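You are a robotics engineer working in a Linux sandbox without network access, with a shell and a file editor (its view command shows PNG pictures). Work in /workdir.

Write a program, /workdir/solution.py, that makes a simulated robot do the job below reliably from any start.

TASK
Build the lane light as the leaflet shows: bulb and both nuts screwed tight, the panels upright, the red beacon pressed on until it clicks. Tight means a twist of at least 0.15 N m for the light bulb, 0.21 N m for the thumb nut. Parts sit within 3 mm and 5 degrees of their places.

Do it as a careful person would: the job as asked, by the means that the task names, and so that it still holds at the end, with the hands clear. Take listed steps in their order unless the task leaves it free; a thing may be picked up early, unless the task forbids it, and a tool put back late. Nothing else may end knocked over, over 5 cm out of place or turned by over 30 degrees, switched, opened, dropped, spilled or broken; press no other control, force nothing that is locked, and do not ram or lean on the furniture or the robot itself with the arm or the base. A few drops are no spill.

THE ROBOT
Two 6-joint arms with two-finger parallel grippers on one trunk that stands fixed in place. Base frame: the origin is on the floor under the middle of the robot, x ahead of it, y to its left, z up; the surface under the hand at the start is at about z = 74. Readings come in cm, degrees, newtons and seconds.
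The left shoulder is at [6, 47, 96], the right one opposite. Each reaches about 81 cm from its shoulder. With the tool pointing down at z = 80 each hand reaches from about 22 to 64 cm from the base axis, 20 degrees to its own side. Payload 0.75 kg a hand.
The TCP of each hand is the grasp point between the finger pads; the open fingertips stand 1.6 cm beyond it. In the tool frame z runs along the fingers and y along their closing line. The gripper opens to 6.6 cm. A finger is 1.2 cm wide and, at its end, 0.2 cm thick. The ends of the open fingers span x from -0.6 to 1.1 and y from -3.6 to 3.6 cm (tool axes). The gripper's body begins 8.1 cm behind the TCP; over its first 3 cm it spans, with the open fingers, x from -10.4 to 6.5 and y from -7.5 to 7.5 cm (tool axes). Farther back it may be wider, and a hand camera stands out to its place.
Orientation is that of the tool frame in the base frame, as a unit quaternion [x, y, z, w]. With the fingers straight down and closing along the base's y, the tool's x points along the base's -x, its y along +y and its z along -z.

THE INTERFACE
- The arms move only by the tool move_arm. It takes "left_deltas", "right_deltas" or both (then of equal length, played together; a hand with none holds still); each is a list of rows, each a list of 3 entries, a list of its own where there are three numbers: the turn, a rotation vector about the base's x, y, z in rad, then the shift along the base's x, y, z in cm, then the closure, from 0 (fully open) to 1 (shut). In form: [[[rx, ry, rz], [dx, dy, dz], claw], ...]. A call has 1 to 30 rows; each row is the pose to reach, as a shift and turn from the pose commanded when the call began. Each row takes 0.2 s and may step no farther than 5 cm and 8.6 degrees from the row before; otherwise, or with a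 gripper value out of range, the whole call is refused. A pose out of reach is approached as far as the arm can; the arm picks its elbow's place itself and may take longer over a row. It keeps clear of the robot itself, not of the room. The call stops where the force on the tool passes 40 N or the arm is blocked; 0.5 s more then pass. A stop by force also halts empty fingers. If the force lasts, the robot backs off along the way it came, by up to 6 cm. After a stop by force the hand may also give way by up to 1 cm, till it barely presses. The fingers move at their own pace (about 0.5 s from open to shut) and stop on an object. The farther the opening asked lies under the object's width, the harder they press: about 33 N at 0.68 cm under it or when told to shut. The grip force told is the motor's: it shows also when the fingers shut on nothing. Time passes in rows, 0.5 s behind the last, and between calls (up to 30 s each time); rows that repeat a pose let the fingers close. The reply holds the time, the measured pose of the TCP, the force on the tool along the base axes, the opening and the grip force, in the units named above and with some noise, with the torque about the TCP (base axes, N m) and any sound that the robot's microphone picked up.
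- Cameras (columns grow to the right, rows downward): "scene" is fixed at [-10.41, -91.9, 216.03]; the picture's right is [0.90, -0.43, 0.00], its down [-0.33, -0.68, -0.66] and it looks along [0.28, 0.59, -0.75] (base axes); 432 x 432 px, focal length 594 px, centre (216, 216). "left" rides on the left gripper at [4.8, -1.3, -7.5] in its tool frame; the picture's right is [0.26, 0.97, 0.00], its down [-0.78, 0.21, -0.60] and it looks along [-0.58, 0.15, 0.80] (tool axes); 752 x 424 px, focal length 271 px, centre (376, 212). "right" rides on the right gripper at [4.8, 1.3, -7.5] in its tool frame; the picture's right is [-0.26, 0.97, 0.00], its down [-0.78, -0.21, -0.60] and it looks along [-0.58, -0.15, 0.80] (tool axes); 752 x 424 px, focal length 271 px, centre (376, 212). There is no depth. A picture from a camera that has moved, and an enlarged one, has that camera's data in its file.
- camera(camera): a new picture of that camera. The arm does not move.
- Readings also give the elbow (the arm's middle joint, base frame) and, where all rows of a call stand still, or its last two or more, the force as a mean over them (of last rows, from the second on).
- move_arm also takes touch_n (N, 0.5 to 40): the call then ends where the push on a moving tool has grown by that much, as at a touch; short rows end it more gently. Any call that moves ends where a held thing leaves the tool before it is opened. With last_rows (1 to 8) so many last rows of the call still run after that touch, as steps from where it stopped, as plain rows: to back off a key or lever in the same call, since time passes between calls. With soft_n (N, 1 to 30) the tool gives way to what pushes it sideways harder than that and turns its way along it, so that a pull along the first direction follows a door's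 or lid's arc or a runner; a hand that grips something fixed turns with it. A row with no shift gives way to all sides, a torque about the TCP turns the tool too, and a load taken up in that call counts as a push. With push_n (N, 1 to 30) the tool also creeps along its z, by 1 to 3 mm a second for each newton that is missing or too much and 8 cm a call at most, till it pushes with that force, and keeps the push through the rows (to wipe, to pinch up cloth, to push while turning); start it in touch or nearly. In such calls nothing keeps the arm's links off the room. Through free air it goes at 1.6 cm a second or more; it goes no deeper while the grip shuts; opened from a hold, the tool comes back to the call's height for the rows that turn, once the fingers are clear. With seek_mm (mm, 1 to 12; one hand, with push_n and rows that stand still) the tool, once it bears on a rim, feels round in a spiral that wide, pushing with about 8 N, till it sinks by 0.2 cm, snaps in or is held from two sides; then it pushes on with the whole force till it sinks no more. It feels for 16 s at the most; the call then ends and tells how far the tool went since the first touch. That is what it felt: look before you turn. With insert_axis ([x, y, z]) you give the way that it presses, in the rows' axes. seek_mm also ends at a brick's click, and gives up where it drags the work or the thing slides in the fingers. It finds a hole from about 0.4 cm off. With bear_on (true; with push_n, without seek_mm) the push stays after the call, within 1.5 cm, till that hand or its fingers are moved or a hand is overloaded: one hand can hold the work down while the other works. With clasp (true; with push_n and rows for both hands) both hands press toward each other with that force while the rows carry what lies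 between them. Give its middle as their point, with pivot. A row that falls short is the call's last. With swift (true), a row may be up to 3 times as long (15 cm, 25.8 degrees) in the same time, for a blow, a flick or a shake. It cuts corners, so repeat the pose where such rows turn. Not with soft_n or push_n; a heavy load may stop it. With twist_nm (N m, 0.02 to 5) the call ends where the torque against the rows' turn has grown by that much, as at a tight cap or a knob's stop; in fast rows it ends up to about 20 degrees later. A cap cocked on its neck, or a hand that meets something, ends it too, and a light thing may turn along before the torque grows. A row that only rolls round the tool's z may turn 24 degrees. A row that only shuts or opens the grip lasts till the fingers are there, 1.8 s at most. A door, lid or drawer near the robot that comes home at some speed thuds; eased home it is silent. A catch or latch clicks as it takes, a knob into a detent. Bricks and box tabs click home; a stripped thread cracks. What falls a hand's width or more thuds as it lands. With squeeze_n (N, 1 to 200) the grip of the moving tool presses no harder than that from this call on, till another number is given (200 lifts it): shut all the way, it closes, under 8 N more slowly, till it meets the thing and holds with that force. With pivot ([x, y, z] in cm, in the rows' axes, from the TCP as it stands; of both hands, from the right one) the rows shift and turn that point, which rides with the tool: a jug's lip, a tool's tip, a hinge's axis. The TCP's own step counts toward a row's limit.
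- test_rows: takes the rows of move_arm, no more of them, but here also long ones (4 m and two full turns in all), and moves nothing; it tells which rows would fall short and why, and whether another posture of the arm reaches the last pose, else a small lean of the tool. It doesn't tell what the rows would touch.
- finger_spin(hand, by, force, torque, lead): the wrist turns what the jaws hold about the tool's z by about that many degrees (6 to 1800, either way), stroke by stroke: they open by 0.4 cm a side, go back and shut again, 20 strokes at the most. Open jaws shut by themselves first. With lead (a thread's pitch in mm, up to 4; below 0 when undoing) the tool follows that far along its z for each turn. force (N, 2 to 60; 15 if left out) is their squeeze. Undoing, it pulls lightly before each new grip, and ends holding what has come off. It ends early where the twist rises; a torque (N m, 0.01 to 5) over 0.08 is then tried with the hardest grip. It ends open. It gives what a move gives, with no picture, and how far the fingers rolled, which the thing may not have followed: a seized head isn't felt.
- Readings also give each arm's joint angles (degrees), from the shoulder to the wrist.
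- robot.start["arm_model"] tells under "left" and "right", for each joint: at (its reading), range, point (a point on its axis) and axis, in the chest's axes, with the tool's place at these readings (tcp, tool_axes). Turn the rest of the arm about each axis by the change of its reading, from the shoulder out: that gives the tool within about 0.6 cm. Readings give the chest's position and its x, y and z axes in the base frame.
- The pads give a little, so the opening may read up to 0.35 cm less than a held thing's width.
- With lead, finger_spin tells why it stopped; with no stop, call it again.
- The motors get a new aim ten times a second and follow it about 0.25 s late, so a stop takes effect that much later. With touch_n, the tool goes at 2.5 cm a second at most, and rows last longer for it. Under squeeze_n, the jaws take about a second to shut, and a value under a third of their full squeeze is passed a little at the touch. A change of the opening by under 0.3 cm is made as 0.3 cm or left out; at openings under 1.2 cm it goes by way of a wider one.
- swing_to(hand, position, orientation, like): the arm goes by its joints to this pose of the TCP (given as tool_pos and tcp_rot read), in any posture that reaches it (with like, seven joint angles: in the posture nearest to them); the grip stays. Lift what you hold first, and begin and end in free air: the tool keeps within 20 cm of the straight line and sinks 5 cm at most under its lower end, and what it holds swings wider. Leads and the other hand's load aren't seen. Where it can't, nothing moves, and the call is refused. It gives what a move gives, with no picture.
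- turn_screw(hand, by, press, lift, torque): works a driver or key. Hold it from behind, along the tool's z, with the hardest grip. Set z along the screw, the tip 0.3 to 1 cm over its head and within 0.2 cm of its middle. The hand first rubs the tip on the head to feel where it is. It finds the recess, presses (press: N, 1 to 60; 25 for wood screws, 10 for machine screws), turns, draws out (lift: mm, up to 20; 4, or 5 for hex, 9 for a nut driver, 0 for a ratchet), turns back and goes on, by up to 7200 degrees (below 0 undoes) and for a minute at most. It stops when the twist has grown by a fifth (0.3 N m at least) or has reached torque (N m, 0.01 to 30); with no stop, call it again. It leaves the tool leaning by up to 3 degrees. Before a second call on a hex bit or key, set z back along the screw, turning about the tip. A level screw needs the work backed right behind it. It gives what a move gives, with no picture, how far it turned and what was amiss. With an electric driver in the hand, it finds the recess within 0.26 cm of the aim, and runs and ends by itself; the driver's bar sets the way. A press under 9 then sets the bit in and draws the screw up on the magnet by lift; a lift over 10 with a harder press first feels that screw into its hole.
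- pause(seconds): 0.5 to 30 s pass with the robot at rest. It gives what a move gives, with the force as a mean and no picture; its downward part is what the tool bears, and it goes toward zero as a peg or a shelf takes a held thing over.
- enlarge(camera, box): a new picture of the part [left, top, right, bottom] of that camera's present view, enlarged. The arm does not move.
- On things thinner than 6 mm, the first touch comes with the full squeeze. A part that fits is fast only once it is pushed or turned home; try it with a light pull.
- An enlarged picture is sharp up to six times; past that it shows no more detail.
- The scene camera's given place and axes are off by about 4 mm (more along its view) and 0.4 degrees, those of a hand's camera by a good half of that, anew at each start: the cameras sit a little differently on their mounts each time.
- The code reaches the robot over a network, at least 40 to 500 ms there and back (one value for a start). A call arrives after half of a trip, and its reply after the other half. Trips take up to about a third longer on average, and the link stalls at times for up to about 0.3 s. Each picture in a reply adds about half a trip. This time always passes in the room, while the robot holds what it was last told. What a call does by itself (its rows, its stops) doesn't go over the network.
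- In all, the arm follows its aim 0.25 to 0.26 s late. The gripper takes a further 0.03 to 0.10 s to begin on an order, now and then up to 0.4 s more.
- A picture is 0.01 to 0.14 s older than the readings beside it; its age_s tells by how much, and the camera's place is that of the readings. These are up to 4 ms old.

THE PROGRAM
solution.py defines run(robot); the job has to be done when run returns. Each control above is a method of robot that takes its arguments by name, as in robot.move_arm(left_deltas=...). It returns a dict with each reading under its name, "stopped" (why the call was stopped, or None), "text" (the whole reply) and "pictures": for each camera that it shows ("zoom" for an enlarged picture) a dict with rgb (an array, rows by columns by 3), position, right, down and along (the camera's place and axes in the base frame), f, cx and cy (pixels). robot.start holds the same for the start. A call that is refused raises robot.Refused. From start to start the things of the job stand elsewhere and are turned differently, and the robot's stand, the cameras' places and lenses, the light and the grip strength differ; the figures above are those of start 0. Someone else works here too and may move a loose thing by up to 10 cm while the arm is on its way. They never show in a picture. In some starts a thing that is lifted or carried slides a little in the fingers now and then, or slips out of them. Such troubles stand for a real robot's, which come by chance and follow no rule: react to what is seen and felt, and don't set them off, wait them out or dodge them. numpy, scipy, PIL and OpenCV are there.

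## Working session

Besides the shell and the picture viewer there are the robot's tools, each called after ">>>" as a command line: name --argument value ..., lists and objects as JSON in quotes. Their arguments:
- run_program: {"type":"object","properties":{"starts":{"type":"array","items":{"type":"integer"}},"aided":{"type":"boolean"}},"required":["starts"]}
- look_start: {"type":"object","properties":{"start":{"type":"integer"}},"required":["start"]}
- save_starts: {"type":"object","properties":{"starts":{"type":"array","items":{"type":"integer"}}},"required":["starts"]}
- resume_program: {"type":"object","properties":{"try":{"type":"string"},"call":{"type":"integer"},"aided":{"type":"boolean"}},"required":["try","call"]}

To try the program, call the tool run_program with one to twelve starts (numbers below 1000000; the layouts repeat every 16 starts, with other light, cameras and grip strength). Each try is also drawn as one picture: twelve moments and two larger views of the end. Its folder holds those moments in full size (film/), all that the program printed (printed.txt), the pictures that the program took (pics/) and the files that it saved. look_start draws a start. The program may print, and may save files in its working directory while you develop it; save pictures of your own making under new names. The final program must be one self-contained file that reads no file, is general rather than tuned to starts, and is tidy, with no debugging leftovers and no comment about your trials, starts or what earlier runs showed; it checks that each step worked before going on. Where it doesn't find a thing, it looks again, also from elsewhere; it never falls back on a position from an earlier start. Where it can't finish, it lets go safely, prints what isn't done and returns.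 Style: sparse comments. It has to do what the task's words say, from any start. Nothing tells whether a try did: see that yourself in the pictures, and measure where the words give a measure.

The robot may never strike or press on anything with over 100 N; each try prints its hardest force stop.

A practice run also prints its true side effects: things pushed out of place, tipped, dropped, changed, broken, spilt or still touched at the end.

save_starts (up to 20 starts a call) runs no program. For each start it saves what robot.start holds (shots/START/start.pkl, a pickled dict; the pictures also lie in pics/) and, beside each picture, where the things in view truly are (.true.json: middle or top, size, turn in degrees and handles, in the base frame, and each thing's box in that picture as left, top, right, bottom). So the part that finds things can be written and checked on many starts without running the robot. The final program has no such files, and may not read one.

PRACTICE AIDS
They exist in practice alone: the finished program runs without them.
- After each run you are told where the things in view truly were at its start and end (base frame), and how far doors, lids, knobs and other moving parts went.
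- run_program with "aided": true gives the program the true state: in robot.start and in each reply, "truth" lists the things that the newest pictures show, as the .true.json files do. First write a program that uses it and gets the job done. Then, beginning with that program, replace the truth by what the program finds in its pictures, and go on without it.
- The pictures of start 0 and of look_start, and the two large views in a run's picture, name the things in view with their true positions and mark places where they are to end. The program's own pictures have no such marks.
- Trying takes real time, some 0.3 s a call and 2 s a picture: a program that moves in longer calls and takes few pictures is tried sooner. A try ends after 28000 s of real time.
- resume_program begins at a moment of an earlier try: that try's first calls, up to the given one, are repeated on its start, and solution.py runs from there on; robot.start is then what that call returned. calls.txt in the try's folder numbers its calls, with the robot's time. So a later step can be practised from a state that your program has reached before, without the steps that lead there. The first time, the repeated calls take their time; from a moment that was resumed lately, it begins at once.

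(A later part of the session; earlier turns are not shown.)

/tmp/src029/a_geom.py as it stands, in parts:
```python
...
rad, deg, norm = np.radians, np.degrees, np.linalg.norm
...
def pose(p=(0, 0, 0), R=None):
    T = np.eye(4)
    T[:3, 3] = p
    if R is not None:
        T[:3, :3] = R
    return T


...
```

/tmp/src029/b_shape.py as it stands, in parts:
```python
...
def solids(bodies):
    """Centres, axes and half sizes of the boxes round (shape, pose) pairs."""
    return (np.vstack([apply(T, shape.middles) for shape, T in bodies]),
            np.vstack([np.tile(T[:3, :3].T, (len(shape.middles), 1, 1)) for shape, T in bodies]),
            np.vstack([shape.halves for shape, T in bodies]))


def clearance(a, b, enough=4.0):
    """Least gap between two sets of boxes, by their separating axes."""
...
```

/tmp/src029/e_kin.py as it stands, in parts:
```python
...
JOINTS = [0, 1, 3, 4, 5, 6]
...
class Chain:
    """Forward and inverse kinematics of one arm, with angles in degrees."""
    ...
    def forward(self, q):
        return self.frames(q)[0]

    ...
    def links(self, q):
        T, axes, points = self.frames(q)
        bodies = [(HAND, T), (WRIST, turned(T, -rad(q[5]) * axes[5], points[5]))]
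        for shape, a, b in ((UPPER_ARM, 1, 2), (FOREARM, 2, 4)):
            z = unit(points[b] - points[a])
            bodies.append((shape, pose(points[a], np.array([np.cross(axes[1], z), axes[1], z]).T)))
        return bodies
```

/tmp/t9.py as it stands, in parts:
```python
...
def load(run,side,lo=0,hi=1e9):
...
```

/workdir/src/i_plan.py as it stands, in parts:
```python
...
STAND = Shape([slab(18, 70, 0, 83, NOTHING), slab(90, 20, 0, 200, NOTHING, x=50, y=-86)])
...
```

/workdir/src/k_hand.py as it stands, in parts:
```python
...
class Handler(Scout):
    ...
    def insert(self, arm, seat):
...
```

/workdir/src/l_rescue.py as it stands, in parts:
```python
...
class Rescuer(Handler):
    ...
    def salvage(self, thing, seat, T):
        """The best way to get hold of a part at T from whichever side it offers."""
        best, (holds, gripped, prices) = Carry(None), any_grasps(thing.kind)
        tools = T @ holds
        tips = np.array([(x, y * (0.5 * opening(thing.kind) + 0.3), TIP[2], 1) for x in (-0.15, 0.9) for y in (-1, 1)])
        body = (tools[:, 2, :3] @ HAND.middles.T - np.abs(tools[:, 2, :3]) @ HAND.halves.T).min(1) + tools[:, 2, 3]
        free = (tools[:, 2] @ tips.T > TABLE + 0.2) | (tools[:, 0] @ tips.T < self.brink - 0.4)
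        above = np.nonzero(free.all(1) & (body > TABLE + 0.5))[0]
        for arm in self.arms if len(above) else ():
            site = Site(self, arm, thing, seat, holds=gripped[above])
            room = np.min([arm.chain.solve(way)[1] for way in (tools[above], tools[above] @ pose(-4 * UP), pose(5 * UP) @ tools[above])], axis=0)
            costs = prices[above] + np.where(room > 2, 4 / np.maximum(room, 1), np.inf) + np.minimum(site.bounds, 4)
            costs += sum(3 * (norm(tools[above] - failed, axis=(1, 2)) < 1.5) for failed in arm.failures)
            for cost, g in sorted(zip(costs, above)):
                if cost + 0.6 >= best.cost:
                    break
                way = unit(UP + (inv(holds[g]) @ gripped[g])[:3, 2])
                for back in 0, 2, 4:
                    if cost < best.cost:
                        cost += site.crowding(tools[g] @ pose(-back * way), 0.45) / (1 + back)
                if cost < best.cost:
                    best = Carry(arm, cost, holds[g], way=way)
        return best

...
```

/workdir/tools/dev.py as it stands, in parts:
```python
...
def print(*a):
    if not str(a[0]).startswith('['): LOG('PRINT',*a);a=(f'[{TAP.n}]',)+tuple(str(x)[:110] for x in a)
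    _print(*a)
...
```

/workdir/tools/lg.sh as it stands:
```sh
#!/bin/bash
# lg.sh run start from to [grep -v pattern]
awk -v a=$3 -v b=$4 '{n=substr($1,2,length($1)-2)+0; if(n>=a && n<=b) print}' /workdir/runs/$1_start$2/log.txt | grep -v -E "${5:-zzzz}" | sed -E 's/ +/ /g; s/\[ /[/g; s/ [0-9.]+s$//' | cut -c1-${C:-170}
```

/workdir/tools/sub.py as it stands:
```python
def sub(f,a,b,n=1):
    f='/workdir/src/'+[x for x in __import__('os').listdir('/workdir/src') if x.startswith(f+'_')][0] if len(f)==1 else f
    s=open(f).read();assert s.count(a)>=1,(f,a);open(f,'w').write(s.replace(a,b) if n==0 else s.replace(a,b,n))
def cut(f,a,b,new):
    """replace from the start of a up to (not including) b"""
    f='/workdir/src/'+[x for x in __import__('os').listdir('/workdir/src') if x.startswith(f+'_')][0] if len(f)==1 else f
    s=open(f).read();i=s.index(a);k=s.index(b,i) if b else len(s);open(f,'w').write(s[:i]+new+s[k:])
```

```bash
cd /workdir && python3 - <<'E'
import pickle,numpy as np
log,st,start=pickle.load(open('runs/035_start0/log.pkl','rb'))
for n in (170,171,173,174,179,242,243,245,246):
    l=log[n-1]; print(n,l[1],[ (k,np.round(np.array([r[1] for r in v]),2).tolist()) if 'deltas' in k else (k,v) for k,v in l[2].items()]); print('  ',[x for x in l[3]['text'].split('\n') if x.startswith(('left_tool','left_joint','stop','left_elbow')) or not x.startswith(('left','right','chest','time'))])
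print([ (j['range']) for j in start['arm_model']['left']['joints']] if 'joints' in start['arm_model']['left'] else start['arm_model']['left'])
E
cat src/e_kin.py
```

```text
170 move_arm [('left_deltas', [[-0.07, -0.59, -0.19]])]
   ['left_tool_pos: [27.02, 44.56, 78.18]', 'left_joint angles: [-26.4, 21.9, 0.0, 142.1, 46.4, 53.0, 123.4]', 'left_elbow: [20.99, 54.41, 121.6]']
171 move_arm [('left_deltas', [[0.02, -0.96, -0.45], [0.03, -1.89, -0.87]])]
   ['left_tool_pos: [27.02, 44.56, 78.17]', 'left_joint angles: [-26.4, 21.9, 0.0, 142.1, 46.4, 52.9, 123.4]', 'left_elbow: [20.99, 54.41, 121.6]']
173 move_arm [('left_deltas', [[0.02, -1.13, -0.48], [0.03, -2.26, -0.98]])]
   ['left_tool_pos: [27.02, 44.56, 78.17]', 'left_joint angles: [-26.4, 21.9, 0.0, 142.1, 46.4, 52.9, 123.4]', 'left_elbow: [20.99, 54.41, 121.6]']
174 move_arm [('left_deltas', [[-0.0, -1.2, -0.56], [-0.11, -2.36, -1.14]])]
   ['left_tool_pos: [27.02, 44.56, 78.17]', 'left_joint angles: [-26.4, 21.9, 0.0, 142.1, 46.4, 52.9, 123.4]', 'left_elbow: [20.99, 54.41, 121.6]']
179 move_arm [('left_deltas', [[-0.0, -1.2, -0.56], [-0.11, -2.36, -1.14]])]
   ['left_tool_pos: [27.02, 44.56, 78.17]', 'left_joint angles: [-26.4, 21.9, 0.0, 142.1, 46.4, 52.9, 123.4]', 'left_elbow: [20.99, 54.41, 121.6]']
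242 move_arm [('left_deltas', [[0.09, -0.44, -0.17]])]
   ['left_tool_pos: [27.39, 44.59, 78.39]', 'left_joint angles: [-25.9, 21.9, 0.0, 140.9, 45.4, 54.0, 126.2]', 'left_elbow: [20.99, 54.31, 121.61]']
243 move_arm [('left_deltas', [[-0.08, -1.02, -0.45], [-0.11, -1.97, -0.91]])]
   ['left_tool_pos: [27.31, 42.62, 77.51]', 'left_joint angles: [-21.9, 23.8, 0.0, 142.0, 50.0, 51.8, 124.2]', 'left_elbow: [22.3, 53.61, 121.0]']
245 move_arm [('left_deltas', [[0.04, -0.33, -0.22]])]
   ['left_tool_pos: [27.29, 42.46, 77.33]', 'left_joint angles: [-21.6, 24.2, 0.0, 142.1, 50.5, 51.5, 124.0]', 'left_elbow: [22.51, 53.51, 120.89]']
246 move_arm [('left_deltas', [[0.09, -0.38, -0.13]])]
   ['left_tool_pos: [27.38, 42.03, 77.16]', 'left_joint angles: [-20.2, 24.3, 0.0, 142.2, 51.2, 50.7, 124.0]', 'left_elbow: [22.69, 53.09, 120.9]']
{'at': [38.52, -0.79, 0.0, 82.45, 0.06, 99.19, 38.4], 'range': [[-175.0, 175.0], [-104.0, 70.0], [0.0, 0.0], [2.0, 178.0], [-175.0, 175.0], [-105.0, 126.0], [-175.0, 175.0]], 'point': [[6.0, 47.0, -4.8], [6.0, 47.0, 0.0], [6.0, 47.0, 0.0], [10.33, 43.55, 30.08], [25.82, 31.23, 32.98], [33.56, 25.06, 34.43], [33.43, 25.15, 23.96]], 'axis': [[0.0, 0.0, -1.0], [0.6228, 0.7824, 0.0], [0.0, 0.0, 0.0], [0.6228, 0.7824, 0.0], [-0.7741, 0.6162, -0.1451], [0.6229, 0.7823, -0.001], [0.0122, -0.0085, 0.9999]], 'slides': [False, False, False, False, False, False, False], 'tcp': [33.32, 25.23, 14.46], 'tool_axes': [[-0.9999, 0.0013, 0.0114], [0.0014, 1.0, 0.0085], [-0.0114, 0.0085, -0.9999]]}
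from d_vision import *


# ---------------------------------------------------------------- kinematics

JOINTS = [0, 1, 3, 4, 5, 6]
LONGEST = 59.9


class Chain:
    """Forward and inverse kinematics of one arm, with angles in degrees."""

    def __init__(self, model, chest):
        at = np.array(model["at"])[JOINTS]
        self.limits = np.array(model["range"])[JOINTS]
        self.axes = unit(np.array(model["axis"])[JOINTS])
        self.points = np.array(model["point"])[JOINTS] + chest
        self.tool = pose(np.array(model["tcp"]) + chest, Rotation.from_matrix(np.array(model["tool_axes"]).T).as_matrix())
        self.tool, self.axes, self.points = self.frames(-at)
        self.axes = np.round(self.axes)
        self.tool[:3, :3] = np.round(self.tool[:3, :3])
        self.shoulder = self.points[1]
        self.points[:, 1] = self.tool[1, 3] = self.shoulder[1]
        self.points[0, 0] = self.shoulder[0]
        self.points[[3, 5], 0] = self.tool[0, 3] = self.points[4, 0]
        self.upper, self.fore = (self.points[b] - self.points[a] for a, b in ((1, 2), (2, 4)))
        self.hand = norm(self.tool[:3, 3] - self.points[4])

    def frames(self, q):
        """The tool's pose, and each joint's axis and a point on it."""
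        R, p, axes, points = np.eye(3), np.zeros(3), [], []
        for axis, point, angle in zip(self.axes, self.points, rad(q)):
            axes.append(R @ axis)
            points.append(R @ point + p)
            R = R @ rot(axis * angle)
            p = points[-1] - R @ point
        return pose(p, R) @ self.tool, np.array(axes), np.array(points)

    def forward(self, q):
        return self.frames(q)[0]

    def jacobian(self, q, point):
        _, axes, points = self.frames(q)
        return rad(np.hstack([np.cross(axes, point - points), axes]).T)

    def weight(self, q):
        """Gravity's torque on each joint, in N m."""
        T, axes, points = self.frames(q)
        masses = [(points[[1, 2]].mean(0), 0.8, 2), (points[[2, 4]].mean(0), 0.75, 4),
                  (0.55 * points[4] + 0.45 * T[:3, 3] - 0.8 * T[:3, 0], 0.85, 6)]
        return sum(-0.0981 * kg * np.cross(axes, p - points)[:, 2] * (np.arange(6) < n) for p, kg, n in masses)

    def solve(self, T):
        """Elbow-up joint angles for one tool pose or a stack of them, and the degrees left to the nearest limit."""
        wrist = T[..., :3, 3] - self.hand * T[..., :3, 2] - self.shoulder
        d, a, b = norm(wrist, axis=-1), norm(self.upper), norm(self.fore)
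        heading = np.arctan2(wrist[..., 1], wrist[..., 0])
        rise = np.arcsin(wrist[..., 2] / d) + np.arccos(np.clip((a * a + d * d - b * b) / (2 * a * d), -1, 1))
        bend = np.pi - np.arccos(np.clip((a * a + b * b - d * d) / (2 * a * b), -1, 1))
        shoulder = np.arctan2(self.upper[2], self.upper[0]) - rise
        pitch = np.arctan2(self.fore[2], self.fore[0]) - (rise - bend)
        R = Rotation.from_euler("ZY", np.stack([heading, pitch], -1).reshape(-1, 2)).inv().as_matrix()
        R = R.reshape(T[..., :3, :3].shape) @ T[..., :3, :3]
        s = self.axes[0, 2]
        q = deg(np.stack([s * heading, shoulder, pitch - shoulder, s * np.arctan2(R[..., 1, 2], R[..., 0, 2]),
                          np.arccos(np.clip(R[..., 2, 2], -1, 1)), s * np.arctan2(R[..., 2, 1], -R[..., 2, 0])], -1))
        room = np.minimum(q - self.limits[:, 0], self.limits[:, 1] - q).min(-1) - 4
        return q, np.minimum.reduce([room, q[..., 4] - 15, 8 * (LONGEST - d), 3 * (d - 22)])

    def links(self, q):
        T, axes, points = self.frames(q)
        bodies = [(HAND, T), (WRIST, turned(T, -rad(q[5]) * axes[5], points[5]))]
        for shape, a, b in ((UPPER_ARM, 1, 2), (FOREARM, 2, 4)):
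            z = unit(points[b] - points[a])
            bodies.append((shape, pose(points[a], np.array([np.cross(axes[1], z), axes[1], z]).T)))
        return bodies
```

```bash
cd /workdir && python3 - <<'E'
import pickle,numpy as np,glob
A=[]
for f in sorted(glob.glob('runs/02[6-9]_*/log.pkl')+glob.glob('runs/03*_*/log.pkl')):
    try: log=pickle.load(open(f,'rb'))[0]
    except Exception as e: continue
    for l in log:
        if l[1]=='move_arm':
            for a in ('left','right'):
                if a+'_deltas' in l[2]: A.append((f[5:-8],l[0],a,l[3][a+'_joint angles']))
Q=np.array([a[3] for a in A]);print(len(Q));print(Q.min(0),Q.max(0))
seen=set()
for i in np.argsort(-Q[:,3])[:400]:
    if A[i][0] not in seen: seen.add(A[i][0]);print(A[i])
E
```

```text
28329
[ -57.8  -51.     0.    15.7 -159.4   15.2 -175.5] [ 88.4  66.6   0.  148.6 158.  120.6 163.8]
('032_start2', 48, 'right', [12.8, 19.0, 0.0, 148.6, 110.4, 56.4, -137.3])
('035_start9', 358, 'left', [61.4, 26.0, 0.0, 145.2, -86.4, 50.5, -126.8])
('035_start4', 250, 'left', [51.4, 23.0, 0.0, 145.1, -75.6, 51.6, -133.5])
('032_start7', 68, 'right', [62.7, 20.6, 0.0, 143.8, -102.0, 54.4, 135.4])
('035_start0', 491, 'left', [12.5, -21.1, 0.0, 143.8, 46.7, 37.4, -82.5])
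('033_start0', 630, 'left', [38.6, -39.2, 0.0, 143.7, -33.3, 62.2, 65.4])
('034_start46', 22, 'left', [-45.4, -41.4, 0.0, 143.5, 43.5, 87.7, -105.1])
('031_start9', 331, 'left', [46.0, 23.8, 0.0, 143.3, -111.7, 43.4, -135.8])
('034_start44', 22, 'left', [-45.2, -41.3, 0.0, 143.3, 43.7, 87.3, -105.2])
('033_start13', 221, 'left', [42.8, 15.2, 0.0, 142.8, -3.3, 20.3, -132.8])
('030_start2', 5, 'left', [-40.8, -40.9, 0.0, 142.7, 39.2, 87.2, -104.7])
('028_start21', 11, 'right', [-43.2, -39.4, 0.0, 142.6, 41.0, 91.7, -111.5])
('026_start13', 6, 'left', [-40.3, -40.8, 0.0, 142.6, 39.3, 86.1, -104.4])
('026_start2', 5, 'left', [-40.5, -40.7, 0.0, 142.6, 39.0, 87.0, -104.6])
('028_start16', 6, 'left', [-39.8, -41.3, 0.0, 142.6, 39.1, 86.3, -103.7])
('029_start37', 11, 'right', [-42.9, -39.8, 0.0, 142.6, 41.1, 91.7, -111.2])
('035_start7', 324, 'left', [-50.6, 25.5, 0.0, 142.6, 83.1, 53.9, -74.2])
('029_start36', 11, 'right', [-43.1, -39.5, 0.0, 142.6, 41.0, 91.3, -111.6])
('035_start1', 11, 'right', [-42.9, -39.4, 0.0, 142.6, 41.0, 91.5, -111.4])
('034_start52', 11, 'right', [-42.9, -39.5, 0.0, 142.5, 41.0, 91.4, -111.3])
('030_start8', 11, 'right', [-43.3, -39.6, 0.0, 142.5, 41.0, 91.7, -111.8])
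('030_start13', 6, 'left', [-40.4, -40.6, 0.0, 142.5, 39.4, 86.4, -104.6])
('028_start31', 11, 'right', [-43.4, -39.6, 0.0, 142.5, 41.0, 91.7, -111.8])
('028_start18', 11, 'right', [-42.7, -39.6, 0.0, 142.5, 40.9, 91.6, -111.1])
('031_start0', 11, 'right', [-43.0, -39.4, 0.0, 142.5, 41.2, 91.4, -111.6])
('034_start47', 11, 'right', [-43.2, -39.4, 0.0, 142.5, 41.0, 91.5, -111.6])
('030_start0', 11, 'right', [-43.1, -39.6, 0.0, 142.5, 41.1, 91.5, -111.6])
('029_start35', 11, 'right', [-42.6, -39.4, 0.0, 142.5, 41.1, 91.3, -110.9])
('028_start29', 6, 'left', [-39.4, -41.1, 0.0, 142.5, 39.3, 86.0, -103.5])
('026_start8', 11, 'right', [-43.0, -39.5, 0.0, 142.5, 41.0, 91.6, -111.4])
('032_start8', 11, 'right', [-42.9, -39.5, 0.0, 142.5, 41.0, 91.6, -111.4])
('034_start48', 11, 'right', [-43.0, -39.8, 0.0, 142.4, 41.0, 91.6, -111.2])
('029_start38', 11, 'right', [-43.1, -39.4, 0.0, 142.4, 41.0, 91.3, -111.5])
('035_start6', 11, 'right', [-42.9, -39.3, 0.0, 142.4, 41.0, 91.4, -111.2])
('034_start50', 5, 'left', [-40.3, -41.0, 0.0, 142.4, 39.3, 87.3, -104.2])
('035_start14', 11, 'right', [-43.1, -39.4, 0.0, 142.3, 41.1, 91.8, -111.5])
('029_start32', 11, 'right', [-42.5, -39.1, 0.0, 142.3, 41.3, 91.0, -111.4])
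('026_start7', 73, 'left', [73.9, 7.9, 0.0, 142.3, -96.3, 70.0, 9.9])
('028_start25', 11, 'right', [-42.9, -39.2, 0.0, 142.3, 41.1, 91.6, -111.5])
('028_start19', 11, 'right', [-42.7, -39.3, 0.0, 142.3, 40.9, 91.7, -111.3])
('026_start6', 11, 'right', [-42.6, -39.1, 0.0, 142.2, 41.0, 91.4, -111.2])
('030_start7', 10, 'right', [-43.0, -39.5, 0.0, 142.1, 40.9, 92.2, -111.3])
('033_start7', 10, 'right', [-42.8, -39.7, 0.0, 142.1, 40.8, 92.0, -110.9])
('029_start34', 5, 'left', [-39.9, -40.8, 0.0, 142.1, 39.0, 86.6, -103.7])
('028_start23', 10, 'right', [-42.7, -39.6, 0.0, 141.9, 40.8, 92.1, -110.8])
('031_start4', 92, 'left', [-2.0, -2.0, 0.0, 139.9, 54.6, 40.1, 44.3])
('032_start10', 191, 'right', [4.9, -22.4, 0.0, 139.6, 14.3, 35.8, -25.2])
('029_start39', 75, 'left', [59.5, 19.1, 0.0, 139.1, -115.3, 64.0, -34.9])
('031_start3', 55, 'left', [48.7, -25.8, 0.0, 138.8, -22.6, 41.9, 39.3])
('034_start45', 171, 'right', [39.6, -20.0, 0.0, 138.3, 26.7, 25.8, -34.5])
('029_start40', 45, 'left', [68.8, 4.6, 0.0, 137.9, -81.4, 29.8, 118.5])
('034_start55', 76, 'left', [60.2, 20.5, 0.0, 137.8, -113.5, 65.7, -37.1])
('033_start3', 172, 'left', [0.7, 25.9, 0.0, 137.7, 101.4, 45.7, 137.7])
('030_start9', 21, 'left', [-10.4, -30.9, 0.0, 137.1, 43.0, 60.2, -80.5])
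('026_start9', 21, 'left', [-10.7, -30.9, 0.0, 137.0, 43.2, 60.3, -80.5])
('033_start4', 437, 'left', [-12.4, -29.3, 0.0, 136.2, 46.2, 67.0, -87.7])
('030_start4', 24, 'left', [-10.8, -29.1, 0.0, 136.0, 44.0, 65.8, -88.6])
('026_start4', 24, 'left', [-11.1, -29.1, 0.0, 136.0, 44.3, 65.8, -88.7])
```

```bash
cd /workdir && cat tools/rp.py; cat src/c_parts.py | sed -n 1,157p
```

```text
import sys,pickle,json,glob,os,time
sys.path.insert(0,'/workdir/src')
exec('from '+sorted(os.path.basename(f)[:-3] for f in glob.glob('/workdir/src/?_*.py'))[-1]+' import *')
np.set_printoptions(precision=2,suppress=True,linewidth=200)
def six(d): return np.r_[d[:3], deg(d[3:])]
def sheet(ims,cols,name='/tmp/m.png',sc=1):
    h=max(i.shape[0] for i in ims);w=max(i.shape[1] for i in ims)
    M=np.zeros((h*((len(ims)+cols-1)//cols),w*cols,3),np.uint8)
    for n,i in enumerate(ims): M[n//cols*h:n//cols*h+i.shape[0],n%cols*w:n%cols*w+i.shape[1]]=i
    if sc!=1: M=cv2.resize(M,None,fx=sc,fy=sc,interpolation=cv2.INTER_AREA)
    cv2.imwrite(name,M[...,::-1])
def overlay(pic, shape, T, others=(), im=None):
    if im is None: im = np.clip(pic.rgb * 1.25, 0, 255).astype(np.uint8).copy()
    e = Edges(pic, shape, T, others)
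    if len(e.points) > 3:
        e.search(T, 3); r, w, _ = e.misfit(T, 1)
        for uv, a, b in zip(e.uv, r, w):
            cv2.circle(im, tuple(((uv - .5) * 16).astype(int).tolist()), 16, (0, 255, 0) if abs(a) < 1.3 and b > .02 else (255, 0, 0), -1, cv2.LINE_AA, 4)
    return im
def wire(pic,bodies,im,col=(255,255,0)):
    for shape,T in bodies:
        for m,h in zip(shape.middles,shape.halves):
            C=np.array(list(itertools.product((-1,1),repeat=3)));P=apply(T,m+h*C)
            if P[:,2].min()<2: continue
            uv=pic.pixel(P)
            for i in range(8):
                for k in range(i):
                    if (C[i]!=C[k]).sum()==1: cv2.line(im,tuple(uv[i].astype(int).tolist()),tuple(uv[k].astype(int).tolist()),col,1,cv2.LINE_AA)
    return im
class Run:
    def __init__(s,name):
        s.d=glob.glob('/workdir/runs/'+name.replace('/','*_start'))[-1]
        s.log,s.states,s.start=pickle.load(open(s.d+'/log.pkl','rb'))
        fs=sorted((f for f in glob.glob(s.d+'/pics/*.png') if not os.path.basename(f).startswith('000_')),key=lambda f:int(os.path.basename(f).split('_')[0]))
        ns=[l[0] for l in s.log if l[1] in('camera','enlarge')]
        assert len(fs)>=len(ns),(len(fs),len(ns))
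        s.files=dict(zip(ns,fs[len(fs)-len(ns):]));s.calls={l[0]:l for l in s.log}
    def origin(s):
        class F: start=s.start if 'arm_model' in s.start and len(s.start.get('pictures',()))==3 else pickle.load(open(glob.glob(s.d+'/ck_*.pkl')[0],'rb'))['start']
        return F
    def data(s,n):
        f=s.files[n];p={k:np.array(v) for k,v in json.load(open(f[:-3]+'json')).items()};p['rgb']=cv2.imread(f)[...,::-1].copy();return p
    def at(s,n):
        j=Job(s.origin());st=s.states[max(k for k in s.states if k<=n)]
        N=len(st['P']);j.belief.P=st['P'].astype(float) if N==len(j.belief.P) else np.pad(st['P'].astype(float),(0,len(j.belief.P)-N))
        for a,(q,e,gap,T,g) in zip(j.arms,st['arms']): a.q,a.errors,a.gap,a.eye.T,a.eye.gains=q,e,gap,T,g;a.absorb(0)
        j.scene.T,j.scene.gains=st['scene']
        for t,(k,f,p,T) in zip(j.things,st['things']): t.known,t.fitted,t.parent,t.T=k,f,None if p is None else j.belief.members[p],T
        eye={'scene':j.scene,'left':j.arms[0].eye,'right':j.arms[1].eye}[s.calls[n][2]['camera']]
        return j,eye,Picture(s.data(n),eye.gains)
from b_shape import *


# ---------------------------------------------------------------- the kit and the robot

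PLATE, POST_TOP, STUD_TOP, SOCKET_TOP = 3.0, 11.0, 12.65, 2.45
ROOF_TOP, KNOB_TOP = POST_TOP + 0.6, POST_TOP + 2.4
PANEL_HEIGHT = 10.9
STUDS = [(-5.5, 8.5), (5.5, -8.5)]
SLOTS = [pose((0, y, 0.5), rot_x(2.7)) for y in (-6.75, -2.25, 2.25, 6.75)]
GLOBE = 5.55
APRON = 22.0  # of table in front of the lamp's middle
JAWS = 6.6
TIP = np.array([0.35, 0.0, 1.63])


def slab(half_x, half_y, bottom, top, paint, x=0.0, y=0.0):
    return (x - half_x, y - half_y, bottom), (x + half_x, y + half_y, top), paint


def chamfered(P):
    on_top = (P[:, 2] > POST_TOP - 0.3) & (P[:, 2] < POST_TOP + 0.01)
    return on_top & (np.abs(P[:, 0]) < 6) & (np.abs(P[:, 1]) < 9) | (P[:, 2] < -0.55)


def lying(height, tilt):
    return pose(UP * height, rot_y(tilt))


class Kind:
    """A sort of part: its shape, its look, the ways it can rest on the table (the usual one first) and where it is gripped."""

    def __init__(self, name, shape, paint, period, patch=(0, 0, 0, 0), rests=(pose(),), width=0.0, grip=0.0, depth=0.0, steepest=66):
        self.name, self.shape, self.paint, self.period, self.rests = name, shape, paint, period, rests
        self.anchor, self.size = np.array(patch[:3], float), patch[3]
        self.width, self.grip, self.depth, self.steepest = width, grip, depth, steepest

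    def resting(self, x, y, yaw):
        return flat(x, y, yaw) @ self.rests[0]

    def settled(self, T):
        """The resting pose that is nearest to T."""
        rest = min(self.rests, key=lambda rest: abs(lean_of(rest) - lean_of(T)))
        return flat(*T[:2, 3], yaw_of(T) if rest[2, 2] > 0.9 else deg(np.arctan2(T[1, 2], T[0, 2]))) @ rest


class Panel(Kind):
    """A panel with the same print, given by its strokes, on both faces. `tint` is the colour of either the print or its ground."""

    def __init__(self, name, half, paint, tint, strokes):
        shape = Shape([slab(half, 0.2, 0, PANEL_HEIGHT, paint)], glossy=True)
        super().__init__(name, shape, paint, 180, width=0.4, grip=PANEL_HEIGHT - 1.3, depth=1.0)
        ink = np.vstack([np.linspace(a, b, int(norm(np.subtract(a, b)) / 0.5) + 2)[1:] for s in strokes for a, b in zip(s, s[1:])])
        ground = np.array(list(itertools.product(np.linspace(0.3 - half, half - 0.3, 8), np.linspace(0.3, PANEL_HEIGHT - 0.3, 8))))
        ground = ground[norm(ground[:, None] - ink, axis=2).min(1) > 0.9]
        self.tint, self.face = tint, np.insert(np.vstack([ink, ground]), 1, -0.2, axis=1)
        self.inked = np.arange(len(self.face)) < len(ink)


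def ring(x, z, r):
    return [(x + r * np.cos(a), z + r * np.sin(a)) for a in np.linspace(0, 2 * np.pi, 14)]


LAMP = Kind("base", Shape(
    [slab(6.2, 9.2, -0.8, 0, BLUE), slab(3.8, 12.5, -PLATE, 0.4 - PLATE, METAL)] +
    [slab(1.0, 1.0, 0, POST_TOP, BLUE, x, y) for x in (-5.2, 5.2) for y in (-8.2, 8.2)],
    [((0, 0), [(1.97, 0), (1.97, SOCKET_TOP, WHITE), (1.345, SOCKET_TOP, WHITE), (1.345, 0.4, DARK), (0, 0.4, DARK)])] +
    [(xy, [(0.3, POST_TOP), (0.3, STUD_TOP - 0.1, METAL), (0.2, STUD_TOP, METAL), (0, STUD_TOP, METAL)]) for xy in STUDS],
    vague=chamfered), BLUE, 180, (0, 0, 1, 8), [lying(PLATE, 0)])
ROOF = Kind("roof", Shape(
    [slab(6.7, 9.7, 0, 0.6, BLUE)],
    [((0, 0), [(1.785, 0.6), (1.785, 2.2, WHITE), (1.585, 2.4, WHITE), (0, 2.4, WHITE)])] +
    [(xy, [(0.395, 0.605), (0, 0.605, DARK)]) for xy in STUDS]), BLUE, 180, (0, 0, 0.5, 7.5), width=3.55, grip=1.65, depth=0.65)
BULB = Kind("bulb", Shape(
    turned=[((0, 0), [(0, -GLOBE), (0.85, -GLOBE, METAL), (1.29, -5.09, METAL), (1.29, -3.3, METAL), (1.31, -3.29, WHITE),
                      (1.425, -2.35, WHITE), (1.875, -1.25, WHITE)])],
    balls=[((0, 0, 0), 2.25, WHITE)]), WHITE, 0, (0, 0, 0, 2.25), [lying(2.25, 79)], width=4.5, depth=0.8)
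NUT = Kind("thumb nut", Shape(
    turned=[((0, 0), [(0.32, 0), (0.75, 0, BRASS), (0.75, 0.4, BRASS), (1.38, 0.4, BRASS), (1.38, 1.5, BRASS), (0.32, 1.5, BRASS), (0.32, 0, DARK)])]),
    BRASS, 0, (0, 0, 1, 1.3), [pose(), lying(1.5, 180), lying(1.38, 90)], width=2.75, grip=1.05, depth=0.55, steepest=42)
BEACON = Kind("beacon", Shape(
    turned=[((0, 0), [(0, 0), (2.4, 0, RED), (2.4, 3.05, RED), (2.08, 4.08, RED), (1.4, 4.6, RED), (0, 4.9, RED)])], detail=8),
    RED, 0, (0, 0, 2.3, 2.4), [pose(), lying(2.4, 90), lying(3.46, 112), lying(4.8, 167), lying(4.9, 180)],
    width=4.8, grip=1.9, depth=0.9)
HOLDER = Kind("bulb holder", Shape(
    [slab(3, 3, 0, 0.3, WOOD)],
    [((0, 0), [(2.4, 0.3), (2.4, 1.98, WOOD), (1.4, 1.98, WOOD), (1.4, 0.31, DARK), (0, 0.31, DARK)])]), WOOD, 90, (0, 0, 0.8, 3))
SIDE = Panel("side panel", 4.65, GREEN, GREEN, [
    ring(-2.3, 5.6, 0.76), [(-1.05, 4.7), (-1.05, 6.4), (-0.4, 6.35), (-0.1, 5.95), (-0.4, 5.5), (-0.8, 5.45)],
    [(1.3, 6.4), (0.42, 6.4), (0.42, 4.85), (1.25, 4.85)], [(0.42, 5.65), (1.15, 5.65)], [(1.8, 4.7), (1.8, 6.4), (3, 4.85), (3, 6.4)]])
NUMBER = Panel("number panel", 7.65, WHITE, BLUE, [ring(0, 6.95, 1.95), [(1.85, 6), (1.7, 4.9), (1.3, 3.2), (0.3, 2.2), (-1.2, 1.9)]])
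PANELS = [SIDE, SIDE, NUMBER, NUMBER]
LEAFLET = Kind("leaflet", Shape([slab(0.2, 21, 0, 33, NOTHING, x=0.2)]), WHITE, 360, rests=[lying(0, 20)])
RACK = Kind("panel rack", Shape([slab(6, 8.75, 0, 2, METAL)]), GREEN, 360)
FULL_RACK = Kind("panel rack", Shape(
    [slab(6, 8.75, 0, 2, METAL)], hulls=[(apply(T, kind.shape.corners), kind.paint) for kind, T in zip(PANELS, SLOTS)]),
    GREEN, 360, (0, -4.8, 6.7, 4.5))

HAND = Shape([((-2.7, -7.6, -10.1), (2.5, 7.6, -7.6), FINGER), ((-4.2, -2.2, -13.5), (1.8, 2.2, -10), FINGER),
              ((-11.2, -3, -13.6), (-4.2, 3, -9.6), FINGER), ((2.5, -2.4, -9.3), (6.4, 2.4, -6.7), FINGER)])
WRIST = Shape([((-3.8, -2.9, -22), (1.9, 2.9, -13.3), FINGER)])
UPPER_ARM, FOREARM = Shape([slab(4, 3.8, -3, 33, FINGER)]), Shape([slab(3.4, 2.9, -3, 31.8, FINGER)])


def finger_boxes(gap):
    steps = [(1.63, 0.9, -0.35, 1.0, 0.45), (0.9, -0.3, -0.8, 1.25, 1.0), (-0.3, -2, -1.4, 1.6, 1.8), (-2, -8.1, -2.2, 2.8, 2.6)]
    return Shape([((x0, min(ys), z0), (x1, max(ys), z1), FINGER) for z1, z0, x0, x1, thick in steps
                  for ys in ((gap / 2, gap / 2 + thick), (-gap / 2, -gap / 2 - thick))])


def finger_hulls(gap, paint=FINGER, grow=0.0):
    inner, outer = 0.53 - grow / 2, 2.56 + grow
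    tip = [(x, y, TIP[2] + grow) for x in (0.87 + grow, -0.13 - grow) for y in (-grow / 2, 0.16 + grow)]
    tip += [(x, y, -3.7) for x in (1.91 + grow, -2.05 - grow) for y in (inner, outer)]
    knuckle = [(x + grow * np.sign(x), y, z) for y in (inner, outer)
               for x, z in ((1.85, -3.6), (2.5, -4.8), (2.8, -5.4), (2.4, -8), (-2.2, -8), (-1.6, -3.6))]
    return Shape(hulls=[((np.array(c) + [0, gap / 2, 0]) * [1, side, 1], paint) for c in (tip, knuckle) for side in (-1, 1)],
                 vague=lambda P: P[:, 2] < -2.2)


def within(across, height, lean, yaw):
    return np.r_[across, across, height, rad([lean, lean, yaw])]


class Thread:
    """How a part is screwed on: its pitch in cm, the fingers' squeeze in N, and the twist in N m at which it is tight."""

    def __init__(self, pitch, squeeze, twist):
        self.pitch, self.squeeze, self.twist = pitch, squeeze, twist


class Seat:
    """A place for a part on a target (or on the table). The part enters `mouth` above its home, and rests `rest` above it."""

    def __init__(self, target, home, mouth=0.0, rest=0.0, tip=((0, 0, 0),), tolerance=within(0.3, 0.3, 2, 3)):
        self.target, self.home, self.mouth, self.rest = target, home, mouth, rest
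        self.tip, self.tolerance = np.array(tip, float), tolerance

    def at(self, height=0.0):
        return raised(self.target.pose @ self.home if self.target else self.home, height)

    def holds(self, thing):
        return thing.parent is self.target and norm((thing.T - self.home)[:3, 3] * [1, 1, 0.2]) < 1

    def bears(self, thing, rest):
        """Whether a part stands upright in this seat, no higher than `rest`."""
        T = inv(self.home) @ thing.T
        return self.holds(thing) and norm(T[:2, 3]) < 0.45 and T[2, 3] < rest + 0.25 and lean_of(T) < 5

    def early(self, rest):
        """The same seat, for a part that is let go higher up and slides home."""
        return Seat(self.target, self.home, self.mouth, rest, self.tip, self.tolerance)


def slot(kind, target, home, mouth):
    half = kind.shape.halves[0, 0]
    return Seat(target, home, mouth, 0, [(-half, 0, 0), (half, 0, 0)], within(0.1, 0.3, 1, 0.6))
```

```bash
cd /workdir && cat > /tmp/a.py <<'E'
import sys;sys.path.insert(0,'/workdir/tools')
from rp import *
# find all calls where the arm fell short by >1 cm without force
import glob
out=[]
for f in sorted(glob.glob('runs/02[6-9]_*/log.pkl')+glob.glob('runs/03*_*/log.pkl')):
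    try: log,_,start=pickle.load(open(f,'rb'))
    except Exception: continue
    if 'arm_model' not in start: continue
    ch={a:Chain(start['arm_model'][a],np.array(start['chest position'])) for a in('left','right')}
    prev={a:np.array(start[a+'_tool_pos']) for a in ch}
    for l in log:
        if l[1]!='move_arm': continue
        for a in ch:
            if a+'_deltas' in l[2]:
                p=np.array(l[3][a+'_tool_pos']);d=np.array(l[2][a+'_deltas'][-1][1]);miss=norm(p-prev[a]-d);prev[a]=p
                q=np.array(l[3][a+'_joint angles'])[JOINTS]
                T=ch[a].forward(q);w=T[:3,3]-ch[a].hand*T[:3,2];dd=norm(w-ch[a].shoulder)
                if dd<28 or (miss>1.6 and not l[3]['stopped']):
                    L=ch[a].links(q)
                    out.append((f[5:-8],l[0],a,round(miss,1),bool(l[3]['stopped']),round(dd,1),round(clearance(solids(L[:2]),solids([(STAND,pose())]),9),1),round(clearance(solids(L[:1]),solids(L[2:3]),15),1),q,p,norm(l[3][a+'_ft_force'])))
print('short');[print(*o) for o in out if o[3]>1.6 and not o[4] and not (o[0]=='035_start0' and 173<o[1]<234)][:0]
print('near stand');seen=set()
for o in sorted(out,key=lambda o:o[6])[:300]:
    if o[0] not in seen: seen.add(o[0]);print(*o)
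    if len(seen)>8: break
E
python3 /tmp/a.py | cut -c1-170 | head -60
```

```text
short
026_start10 91 left 2.1 False 55.9 9 15 [ 61.7  47.7  56.4   2.5  67.  -13.5] [32.92 -4.82 84.78] 2.3748684174075834
026_start10 93 left 2.6 False 50.8 9 15 [41.1 31.6 77.2 -4.5 63.4 28. ] [46.07 13.93 89.09] 1.9544820285692064
026_start10 141 left 2.1 False 53.0 9 15 [ 39.2  37.1  69.    1.   74.1 133.4] [45.81 14.18 87.98] 1.8708286933869707
026_start10 224 left 1.9 False 57.1 9 15 [ 50.   38.7  50.5 -12.8  79.9  50.4] [46.05  5.97 96.96] 1.8110770276274835
026_start10 241 left 2.5 False 50.6 9 15 [ 15.4  25.7  77.9   0.4  73.6 -81.6] [52.73 33.96 93.49] 1.345362404707371
026_start10 251 left 1.8 False 49.3 9 15 [ 15.5  29.4  82.3   0.2  65.6 -81.8] [52.97 33.95 88.19] 2.8160255680657444
026_start10 288 left 1.9 False 53.3 9 15 [  9.2  35.6  68.1  13.2  73.8 -91.9] [57.08 34.28 90.41] 1.0099504938362078
026_start10 300 left 2.0 False 53.6 9 15 [ 10.2  38.7  66.6  13.2  73.1 -90.8] [57.4  33.26 88.24] 3.5735136770411273
026_start10 302 left 2.1 False 59.9 9 15 [ 33.   45.1  28.7  10.1 100.4 -55.6] [ 51.24  13.48 101.74] 1.0677078252031311
026_start10 309 left 1.9 False 58.7 9 15 [ 32.2  42.1  40.   11.2  92.7 -57.3] [51.36 13.88 98.88] 9.92169340384997
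026_start10 335 left 2.0 False 57.8 9 15 [ 13.8  49.5  45.9   0.6  82.1 -83.5] [61.71 33.13 88.15] 1.392838827718412
026_start10 343 left 2.4 False 57.8 9 15 [ 13.9  49.9  45.8   0.7  81.9 -83.8] [61.74 32.96 87.84] 3.0610455730027932
026_start10 399 right 1.8 False 47.9 9 15 [  27.5   45.    86.8   77.1   34.6 -106.3] [ 52.69 -10.29  80.13] 7.56042326857432
026_start10 419 right 3.2 False 58.8 9 15 [54.9 55.7 39.3  7.1 39.9 -9.1] [46.25 12.95 91.38] 1.6643316977093239
026_start10 433 right 2.2 False 51.3 9 15 [  4.9   3.5  75.4  34.9  95.8 -76.9] [ 43.24 -32.42 114.99] 4.144876355212541
026_start10 591 left 2.2 False 55.7 5.3 15 [ 63.4  53.9  57.4  27.   63.5 -83.1] [24.84 -8.69 79.91] 2.33452350598575
026_start10 600 left 1.9 False 55.8 9 15 [41.5 40.7 57.1  2.6 59.7 -4.7] [51.48  5.69 92.4 ] 1.0488088481701516
026_start10 613 left 1.7 False 55.8 9 15 [41.5 41.2 57.1  2.7 59.3 -4.6] [51.54  5.64 91.89] 6.8454364360499325
026_start10 619 left 2.3 False 55.4 9 15 [41.5 40.5 59.1  2.8 56.3 -4.7] [51.73  5.49 91.72] 4.221374183841086
026_start10 627 left 1.8 False 55.4 9 15 [41.5 40.7 58.9  2.9 56.5 -4.7] [51.75  5.47 91.67] 7.90506166958867
026_start10 803 left 1.8 False 48.9 9 15 [ -5.7   7.5  83.7  27.4  90.5 -81.4] [ 45.99  41.71 106.6 ] 4.259107887809371
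026_start10 816 right 1.7 False 50.7 9 15 [18.8 41.7 77.5  0.5 51.7  3.8] [ 56.81 -29.53  80.03] 3.385262175962151
026_start10 818 right 1.9 False 52.3 4.6 15 [64.5 44.5 71.7  0.3 55.2  4.3] [29.62  2.85 80.23] 2.5980762113533156
026_start10 825 right 1.7 False 52.4 3.6 15 [64.4 48.3 71.6  0.6 51.4  4.2] [29.8   3.06 76.87] 3.8288379438153295
026_start10 840 left 2.0 False 47.5 4.7 15 [61.9 35.8 88.  -1.8 50.3 17.9] [29.69  3.68 80.27] 2.2181073012818837
026_start10 876 left 2.1 False 52.5 9 15 [40.1 32.5 71.  -1.9 71.7 25.6] [46.18 14.02 91.22] 4.5166359162544865
026_start11 37 left 2.4 False 53.2 9 15 [ 49.3  47.9  68.6  30.5  54.2 -68.8] [37.1  -1.84 80.57] 3.83275357934736
026_start11 39 left 2.3 False 56.5 9 15 [ 59.5  53.7  53.7 -57.7  57.7 -55.1] [50.7  -0.74 88.16] 0.8602325267042626
026_start11 60 left 1.7 False 56.3 9 15 [ 59.7  57.8  54.5 -62.6  56.4 -48.9] [50.89 -0.44 84.25] 1.913112646970899
026_start11 79 right 1.7 False 56.2 9 15 [  46.4   50.3   55.    -4.4   52.2 -164.3] [50.63 -1.83 84.27] 6.8833131557412095
026_start11 81 right 1.7 False 58.9 9 15 [  50.8   59.    38.1  -17.7   69.4 -123.5] [50.41 -1.51 84.08] 10.696261028976433
026_start11 83 right 1.7 False 56.3 9 15 [  46.2   50.5   54.8   -4.1   52.3 -164.4] [50.79 -1.98 84.17] 8.350449089719666
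026_start11 85 right 1.7 False 59.1 9 15 [  50.7   59.8   36.5  -17.4   70.4 -123.4] [50.54 -1.49 84.04] 10.839280418920806
026_start11 91 right 1.7 False 56.2 9 15 [  46.2   50.5   54.9   -3.7   52.1 -165. ] [50.7  -1.87 84.14] 7.751773990513397
026_start11 97 right 1.7 False 58.9 9 15 [  50.7   58.9   38.4  -17.7   68.9 -123.6] [50.54 -1.54 84.04] 6.447480127925949
026_start11 99 right 1.7 False 56.2 9 15 [  46.2   50.4   55.2   -4.    51.8 -164.6] [50.72 -1.92 84.11] 8.766983517721474
026_start11 103 right 1.7 False 59.0 9 15 [  50.8   59.7   37.1  -17.7   70.  -123. ] [50.5  -1.5  83.95] 10.02047903046556
026_start11 105 right 1.7 False 56.3 9 15 [  46.3   50.7   54.6   -4.1   52.5 -164.5] [50.68 -1.87 84.1 ] 8.170067319184096
026_start11 107 right 1.7 False 59.0 9 15 [  50.8   59.4   37.7  -18.    69.4 -123.1] [50.51 -1.5  83.92] 11.599137898999217
026_start11 109 right 1.7 False 56.2 9 15 [  46.4   50.6   55.    -4.6   51.5 -164.5] [50.77 -1.79 83.98] 9.25526876973327
026_start11 111 right 1.7 False 58.9 9 15 [  50.6   59.2   38.3  -17.7   68.8 -123.8] [50.61 -1.54 83.87] 6.445153217728808
026_start11 113 right 1.7 False 56.1 9 15 [  46.2   50.4   55.4   -3.8   51.4 -164.6] [50.72 -1.92 83.98] 9.47417542586161
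026_start11 115 right 1.7 False 58.9 9 15 [  50.7   59.1   38.2  -17.7   68.9 -123.2] [50.53 -1.49 83.88] 7.3006848993775915
026_start11 117 right 1.7 False 56.2 9 15 [  46.3   50.6   55.    -4.    51.7 -164.9] [50.73 -1.85 83.95] 8.61742420912421
026_start11 123 right 1.7 False 59.1 9 15 [  50.7   60.    36.8  -17.8   69.9 -122.8] [50.57 -1.49 83.78] 10.772186407596186
026_start11 125 right 1.7 False 56.3 9 15 [  46.3   50.8   54.8   -4.2   51.7 -164.6] [50.8  -1.81 83.85] 5.98247440445841
026_start11 129 right 1.8 False 59.0 9 15 [  50.7   59.6   37.7  -17.7   69.1 -123.4] [50.59 -1.51 83.72] 10.323759005323595
026_start11 131 right 1.7 False 56.2 9 15 [  46.2   50.7   55.1   -4.1   51.5 -164.5] [50.76 -1.9  83.84] 8.654478609367521
026_start11 133 right 1.7 False 59.1 9 15 [  50.6   59.9   37.   -17.3   69.8 -123.5] [50.53 -1.51 83.7 ] 10.730330842988954
026_start11 135 right 1.7 False 56.2 9 15 [  46.2   50.7   55.1   -4.    51.8 -164.9] [50.72 -1.96 83.83] 4.341658669218481
026_start11 137 right 1.7 False 58.9 9 15 [  50.8   59.2   38.4  -18.    68.8 -123.2] [50.48 -1.51 83.7 ] 11.15212984142491
026_start11 139 right 1.7 False 56.2 9 15 [  46.3   50.7   55.1   -4.2   51.6 -164.6] [50.74 -1.89 83.77] 9.18585869693193
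026_start11 141 right 1.7 False 59.0 9 15 [  50.8   59.7   37.7  -17.9   69.3 -123.2] [50.51 -1.51 83.61] 10.585839598255776
026_start11 145 right 1.7 False 59.1 9 15 [  50.7   60.3   36.4  -17.7   70.1 -123. ] [50.58 -1.49 83.61] 11.935660853090624
026_start11 149 right 1.8 False 59.0 9 15 [  50.8   59.7   37.7  -18.    69.1 -123. ] [50.55 -1.49 83.56] 12.4683599563054
026_start11 151 right 1.8 False 56.2 9 15 [  46.4   51.    55.1   -4.3   51.2 -164.5] [50.71 -1.74 83.55] 9.91463564635635
026_start11 155 right 1.7 False 58.9 9 15 [  50.7   59.5   38.6  -17.9   68.2 -123.2] [50.62 -1.52 83.38] 6.522269543648131
026_start11 157 right 1.7 False 56.1 9 15 [  46.3   50.8   55.5   -4.2   51.1 -164.7] [50.69 -1.82 83.59] 8.514693182963201
026_start11 163 right 1.7 False 59.1 9 15 [  50.7   60.1   37.   -17.8   69.5 -122.7] [50.59 -1.51 83.47] 11.304423912787417Traceback (most recent call last):
  File "/tmp/a.py", line 22, in <module>
    print('short');[print(*o) for o in out if o[3]>1.6 and not o[4] and not (o[0]=='035_start0' and 173<o[1]<234)][:0]
                    ~~~~~^^^^
BrokenPipeError: [Errno 32] Broken pipe
```

```bash
cd /workdir && sed -i "/^print('short')/d" /tmp/a.py && cat >> /tmp/a.py <<'E'
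print('near upper arm');seen=set()
for o in sorted(out,key=lambda o:o[7])[:300]:
    if o[0] not in seen: seen.add(o[0]);print(*o)
    if len(seen)>4: break
print([o for o in out if o[0]=='035_start0' and o[1] in(171,246)])
E
python3 /tmp/a.py | cut -c1-370
```

```text
near stand
033_start13 146 left 2.2 False 34.5 -0.5 15 [  70.9   24.9  121.8  -57.9   51.5 -134.4] [29.8  18.9  80.67] 1.118033988749895
026_start13 32 left 1.7 False 57.1 -0.4 15 [ 75.   61.2  50.2 -31.2 100.3 -23.5] [28.16  3.64 79.96] 8.957678270623477
035_start9 358 left 0.4 False 23.7 0.3 10.6 [  61.4   26.   145.2  -86.4   50.5 -126.8] [31.02 33.22 77.99] 2.86705423736629
035_start0 247 left 0.3 False 25.1 1.2 8.3 [-20.2  24.3 142.3  51.2  51.2 122.6] [27.21 41.86 77.31] 7.8644770964127035
035_start4 250 left 0.7 False 23.7 1.4 9.1 [  51.4   23.   145.1  -75.6   51.6 -133.5] [31.66 39.15 79.02] 2.345207879911715
032_start7 64 right 1.8 False 27.4 2.1 15 [  55.    32.1  137.5 -112.2   55.2  141.6] [ 38.23 -27.41  78.66] 1.913112646970899
029_start32 380 left 2.7 False 57.1 2.3 15 [ 69.6  58.7  50.1   0.2  43.6 -12. ] [ 29.13 -15.23  79.11] 8.500588214941365
033_start0 178 left 0.1 False 24.9 2.5 7.7 [-29.6  19.7 142.6  44.5  53.6 123.8] [26.8  45.82 78.88] 1.0488088481701516
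035_start7 320 left 0.9 False 25.4 2.5 15 [-56.7  24.3 141.7  74.   55.7 -69.7] [32.07 57.83 79.72] 2.7313000567495327
near upper arm
028_start21 11 right 0.2 False 25.0 3.9 5.3 [ -43.2  -39.4  142.6   41.    91.7 -111.5] [ 22.8  -44.79 101.6 ] 3.0805843601498726
028_start29 23 left 0.4 False 25.0 9 5.3 [ -46.1  -38.9  142.5   43.2   94.1 -113.7] [ 22.85  44.86 102.24] 3.2388269481403293
029_start37 11 right 0.2 False 25.0 4.0 5.3 [ -42.9  -39.8  142.6   41.1   91.7 -111.2] [ 22.78 -44.68 101.69] 3.023243291566195
035_start1 11 right 0.2 False 24.9 3.9 5.3 [ -42.9  -39.4  142.6   41.    91.5 -111.4] [ 22.88 -44.76 101.57] 2.5475478405713994
026_start7 10 right 0.4 False 25.1 4.0 5.4 [ -42.9  -39.6  142.2   41.    92.1 -111.1] [ 22.79 -44.72 101.83] 2.6
[('035_start0', 171, 'left', np.float64(2.1), False, np.float64(25.2), np.float64(2.0), np.float64(8.1), array([-26.4,  21.9, 142.1,  46.4,  52.9, 123.4]), array([27.02, 44.56, 78.17]), np.float64(2.5573423705088842)), ('035_start0', 246, 'left', np.float64(0.1), False, np.float64(25.1), np.float64(1.3), np.float64(8.4), array([-20.2,  24.3, 142.2,  51.2,  50.7, 124. 
```

```bash
cd /workdir && python3 - <<'E'
import sys; sys.path.insert(0,'/workdir/tools')
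from sub import *
sub('l','costs += sum(3 * (norm(tools[above] - failed, axis=(1, 2)) < 1.5) for failed in arm.failures)','costs += sum(np.maximum(6 - 1.5 * norm(tools[above] - failed, axis=(1, 2)), 0) for failed in arm.failures)')
E
C=150 tools/lg.sh 035 1 340 475 "edge|see|straight|settle|grip left \(6|travel" | uniq | head -70
```

```text
[353] relocate FOUND number panel [55.07 37.78 76.17] lean 89 TRUE [54.6, 37.8, 76.2] tilt 90
[354] salvage left 6.9 at [-6.86 0.92 10.43] z [0.5 -0.64 -0.58] way [-0.08 0.34 0.94]
[354] salvage left 7.0 at [-6.86 0.92 10.43] z [0.5 -0.64 -0.58] way [-0.08 0.34 0.94]
[354] salvage left 6.9 at [-6.86 0.92 10.43] z [0.5 -0.64 -0.58] way [-0.08 0.34 0.94]
[366] send left 3 F [-5.1 -1.5 2. ] T [0.07 0.03 0.08] gap 0.00 [49.94 44.43 77.43] [35.15 -26.53]
[366] grip left (0,) gap 0.00 19.20
[367] grip left (2.6,) gap 2.59 0.00
[367] PRINT setback: the number panel was not gripped
[368] STEP number panel t=546
[369] salvage left 6.7 at [-7.47 0.66 10.2 ] z [0.5 -0.64 -0.58] way [0.08 -0.34 0.94]
[377] PRINT setback: the number panel is not where it was
[378] STEP number panel t=563
[393] relocate FOUND number panel [58. 37.49 76.16] lean 89 TRUE [57.5, 37.6, 76.2] tilt 90
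[394] salvage left 11.8 at [-7.17 0.91 9.69] z [0.67 -0.74 0. ] way [-0. -0.41 0.91]
[404] !! row 1 (left hand): the force on the tool passed its limit at 42 N (the readings are from after the stop) []
[404] PRINT setback: the left hand met something
[405] STEP number panel t=611
[406] salvage left 11.9 at [-7.08 0.82 10.46] z [0.65 -0.72 -0.26] way [0.04 0.39 0.92]
[423] PRINT setback: the number panel is not where it was
[424] STEP number panel t=632
[438] relocate FOUND number panel [59.61 35.84 76.17] lean 90 TRUE [59.1, 35.9, 76.2] tilt 90
[439] salvage none
[439] salvage left 7.0 at [-7.47 0.66 10.2 ] z [0.5 -0.64 -0.58] way [0.08 -0.34 0.94]
[439] salvage none
[442] send left 3 F [-6.6 2. 0.5] T [0.04 0.07 0.02] gap 0.00 [60.49 27.12 77.06] [-0.32 0.06]
[458] shove number panel [59.64 38.92 76.18] lean 88 TRUE [59.0, 39.2, 76.2] tilt 90
[458] salvage left 6.9 at [-7.47 0.66 10.2 ] z [0.5 -0.64 -0.58] way [0.08 -0.34 0.94]
[469] send left 3 F [-2.3 -0.4 2. ] T [0.03 0.02 0.08] gap 0.00 [54.78 45.86 77.44] [33.63 -26.87]
[469] grip left (0,) gap 0.00 18.90
[470] grip left (2.6,) gap 2.59 0.00
[470] PRINT setback: the number panel was not gripped
[470] GAVE UP
[472] end: sim 732.10 real 724.91 cpu 138.98
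```

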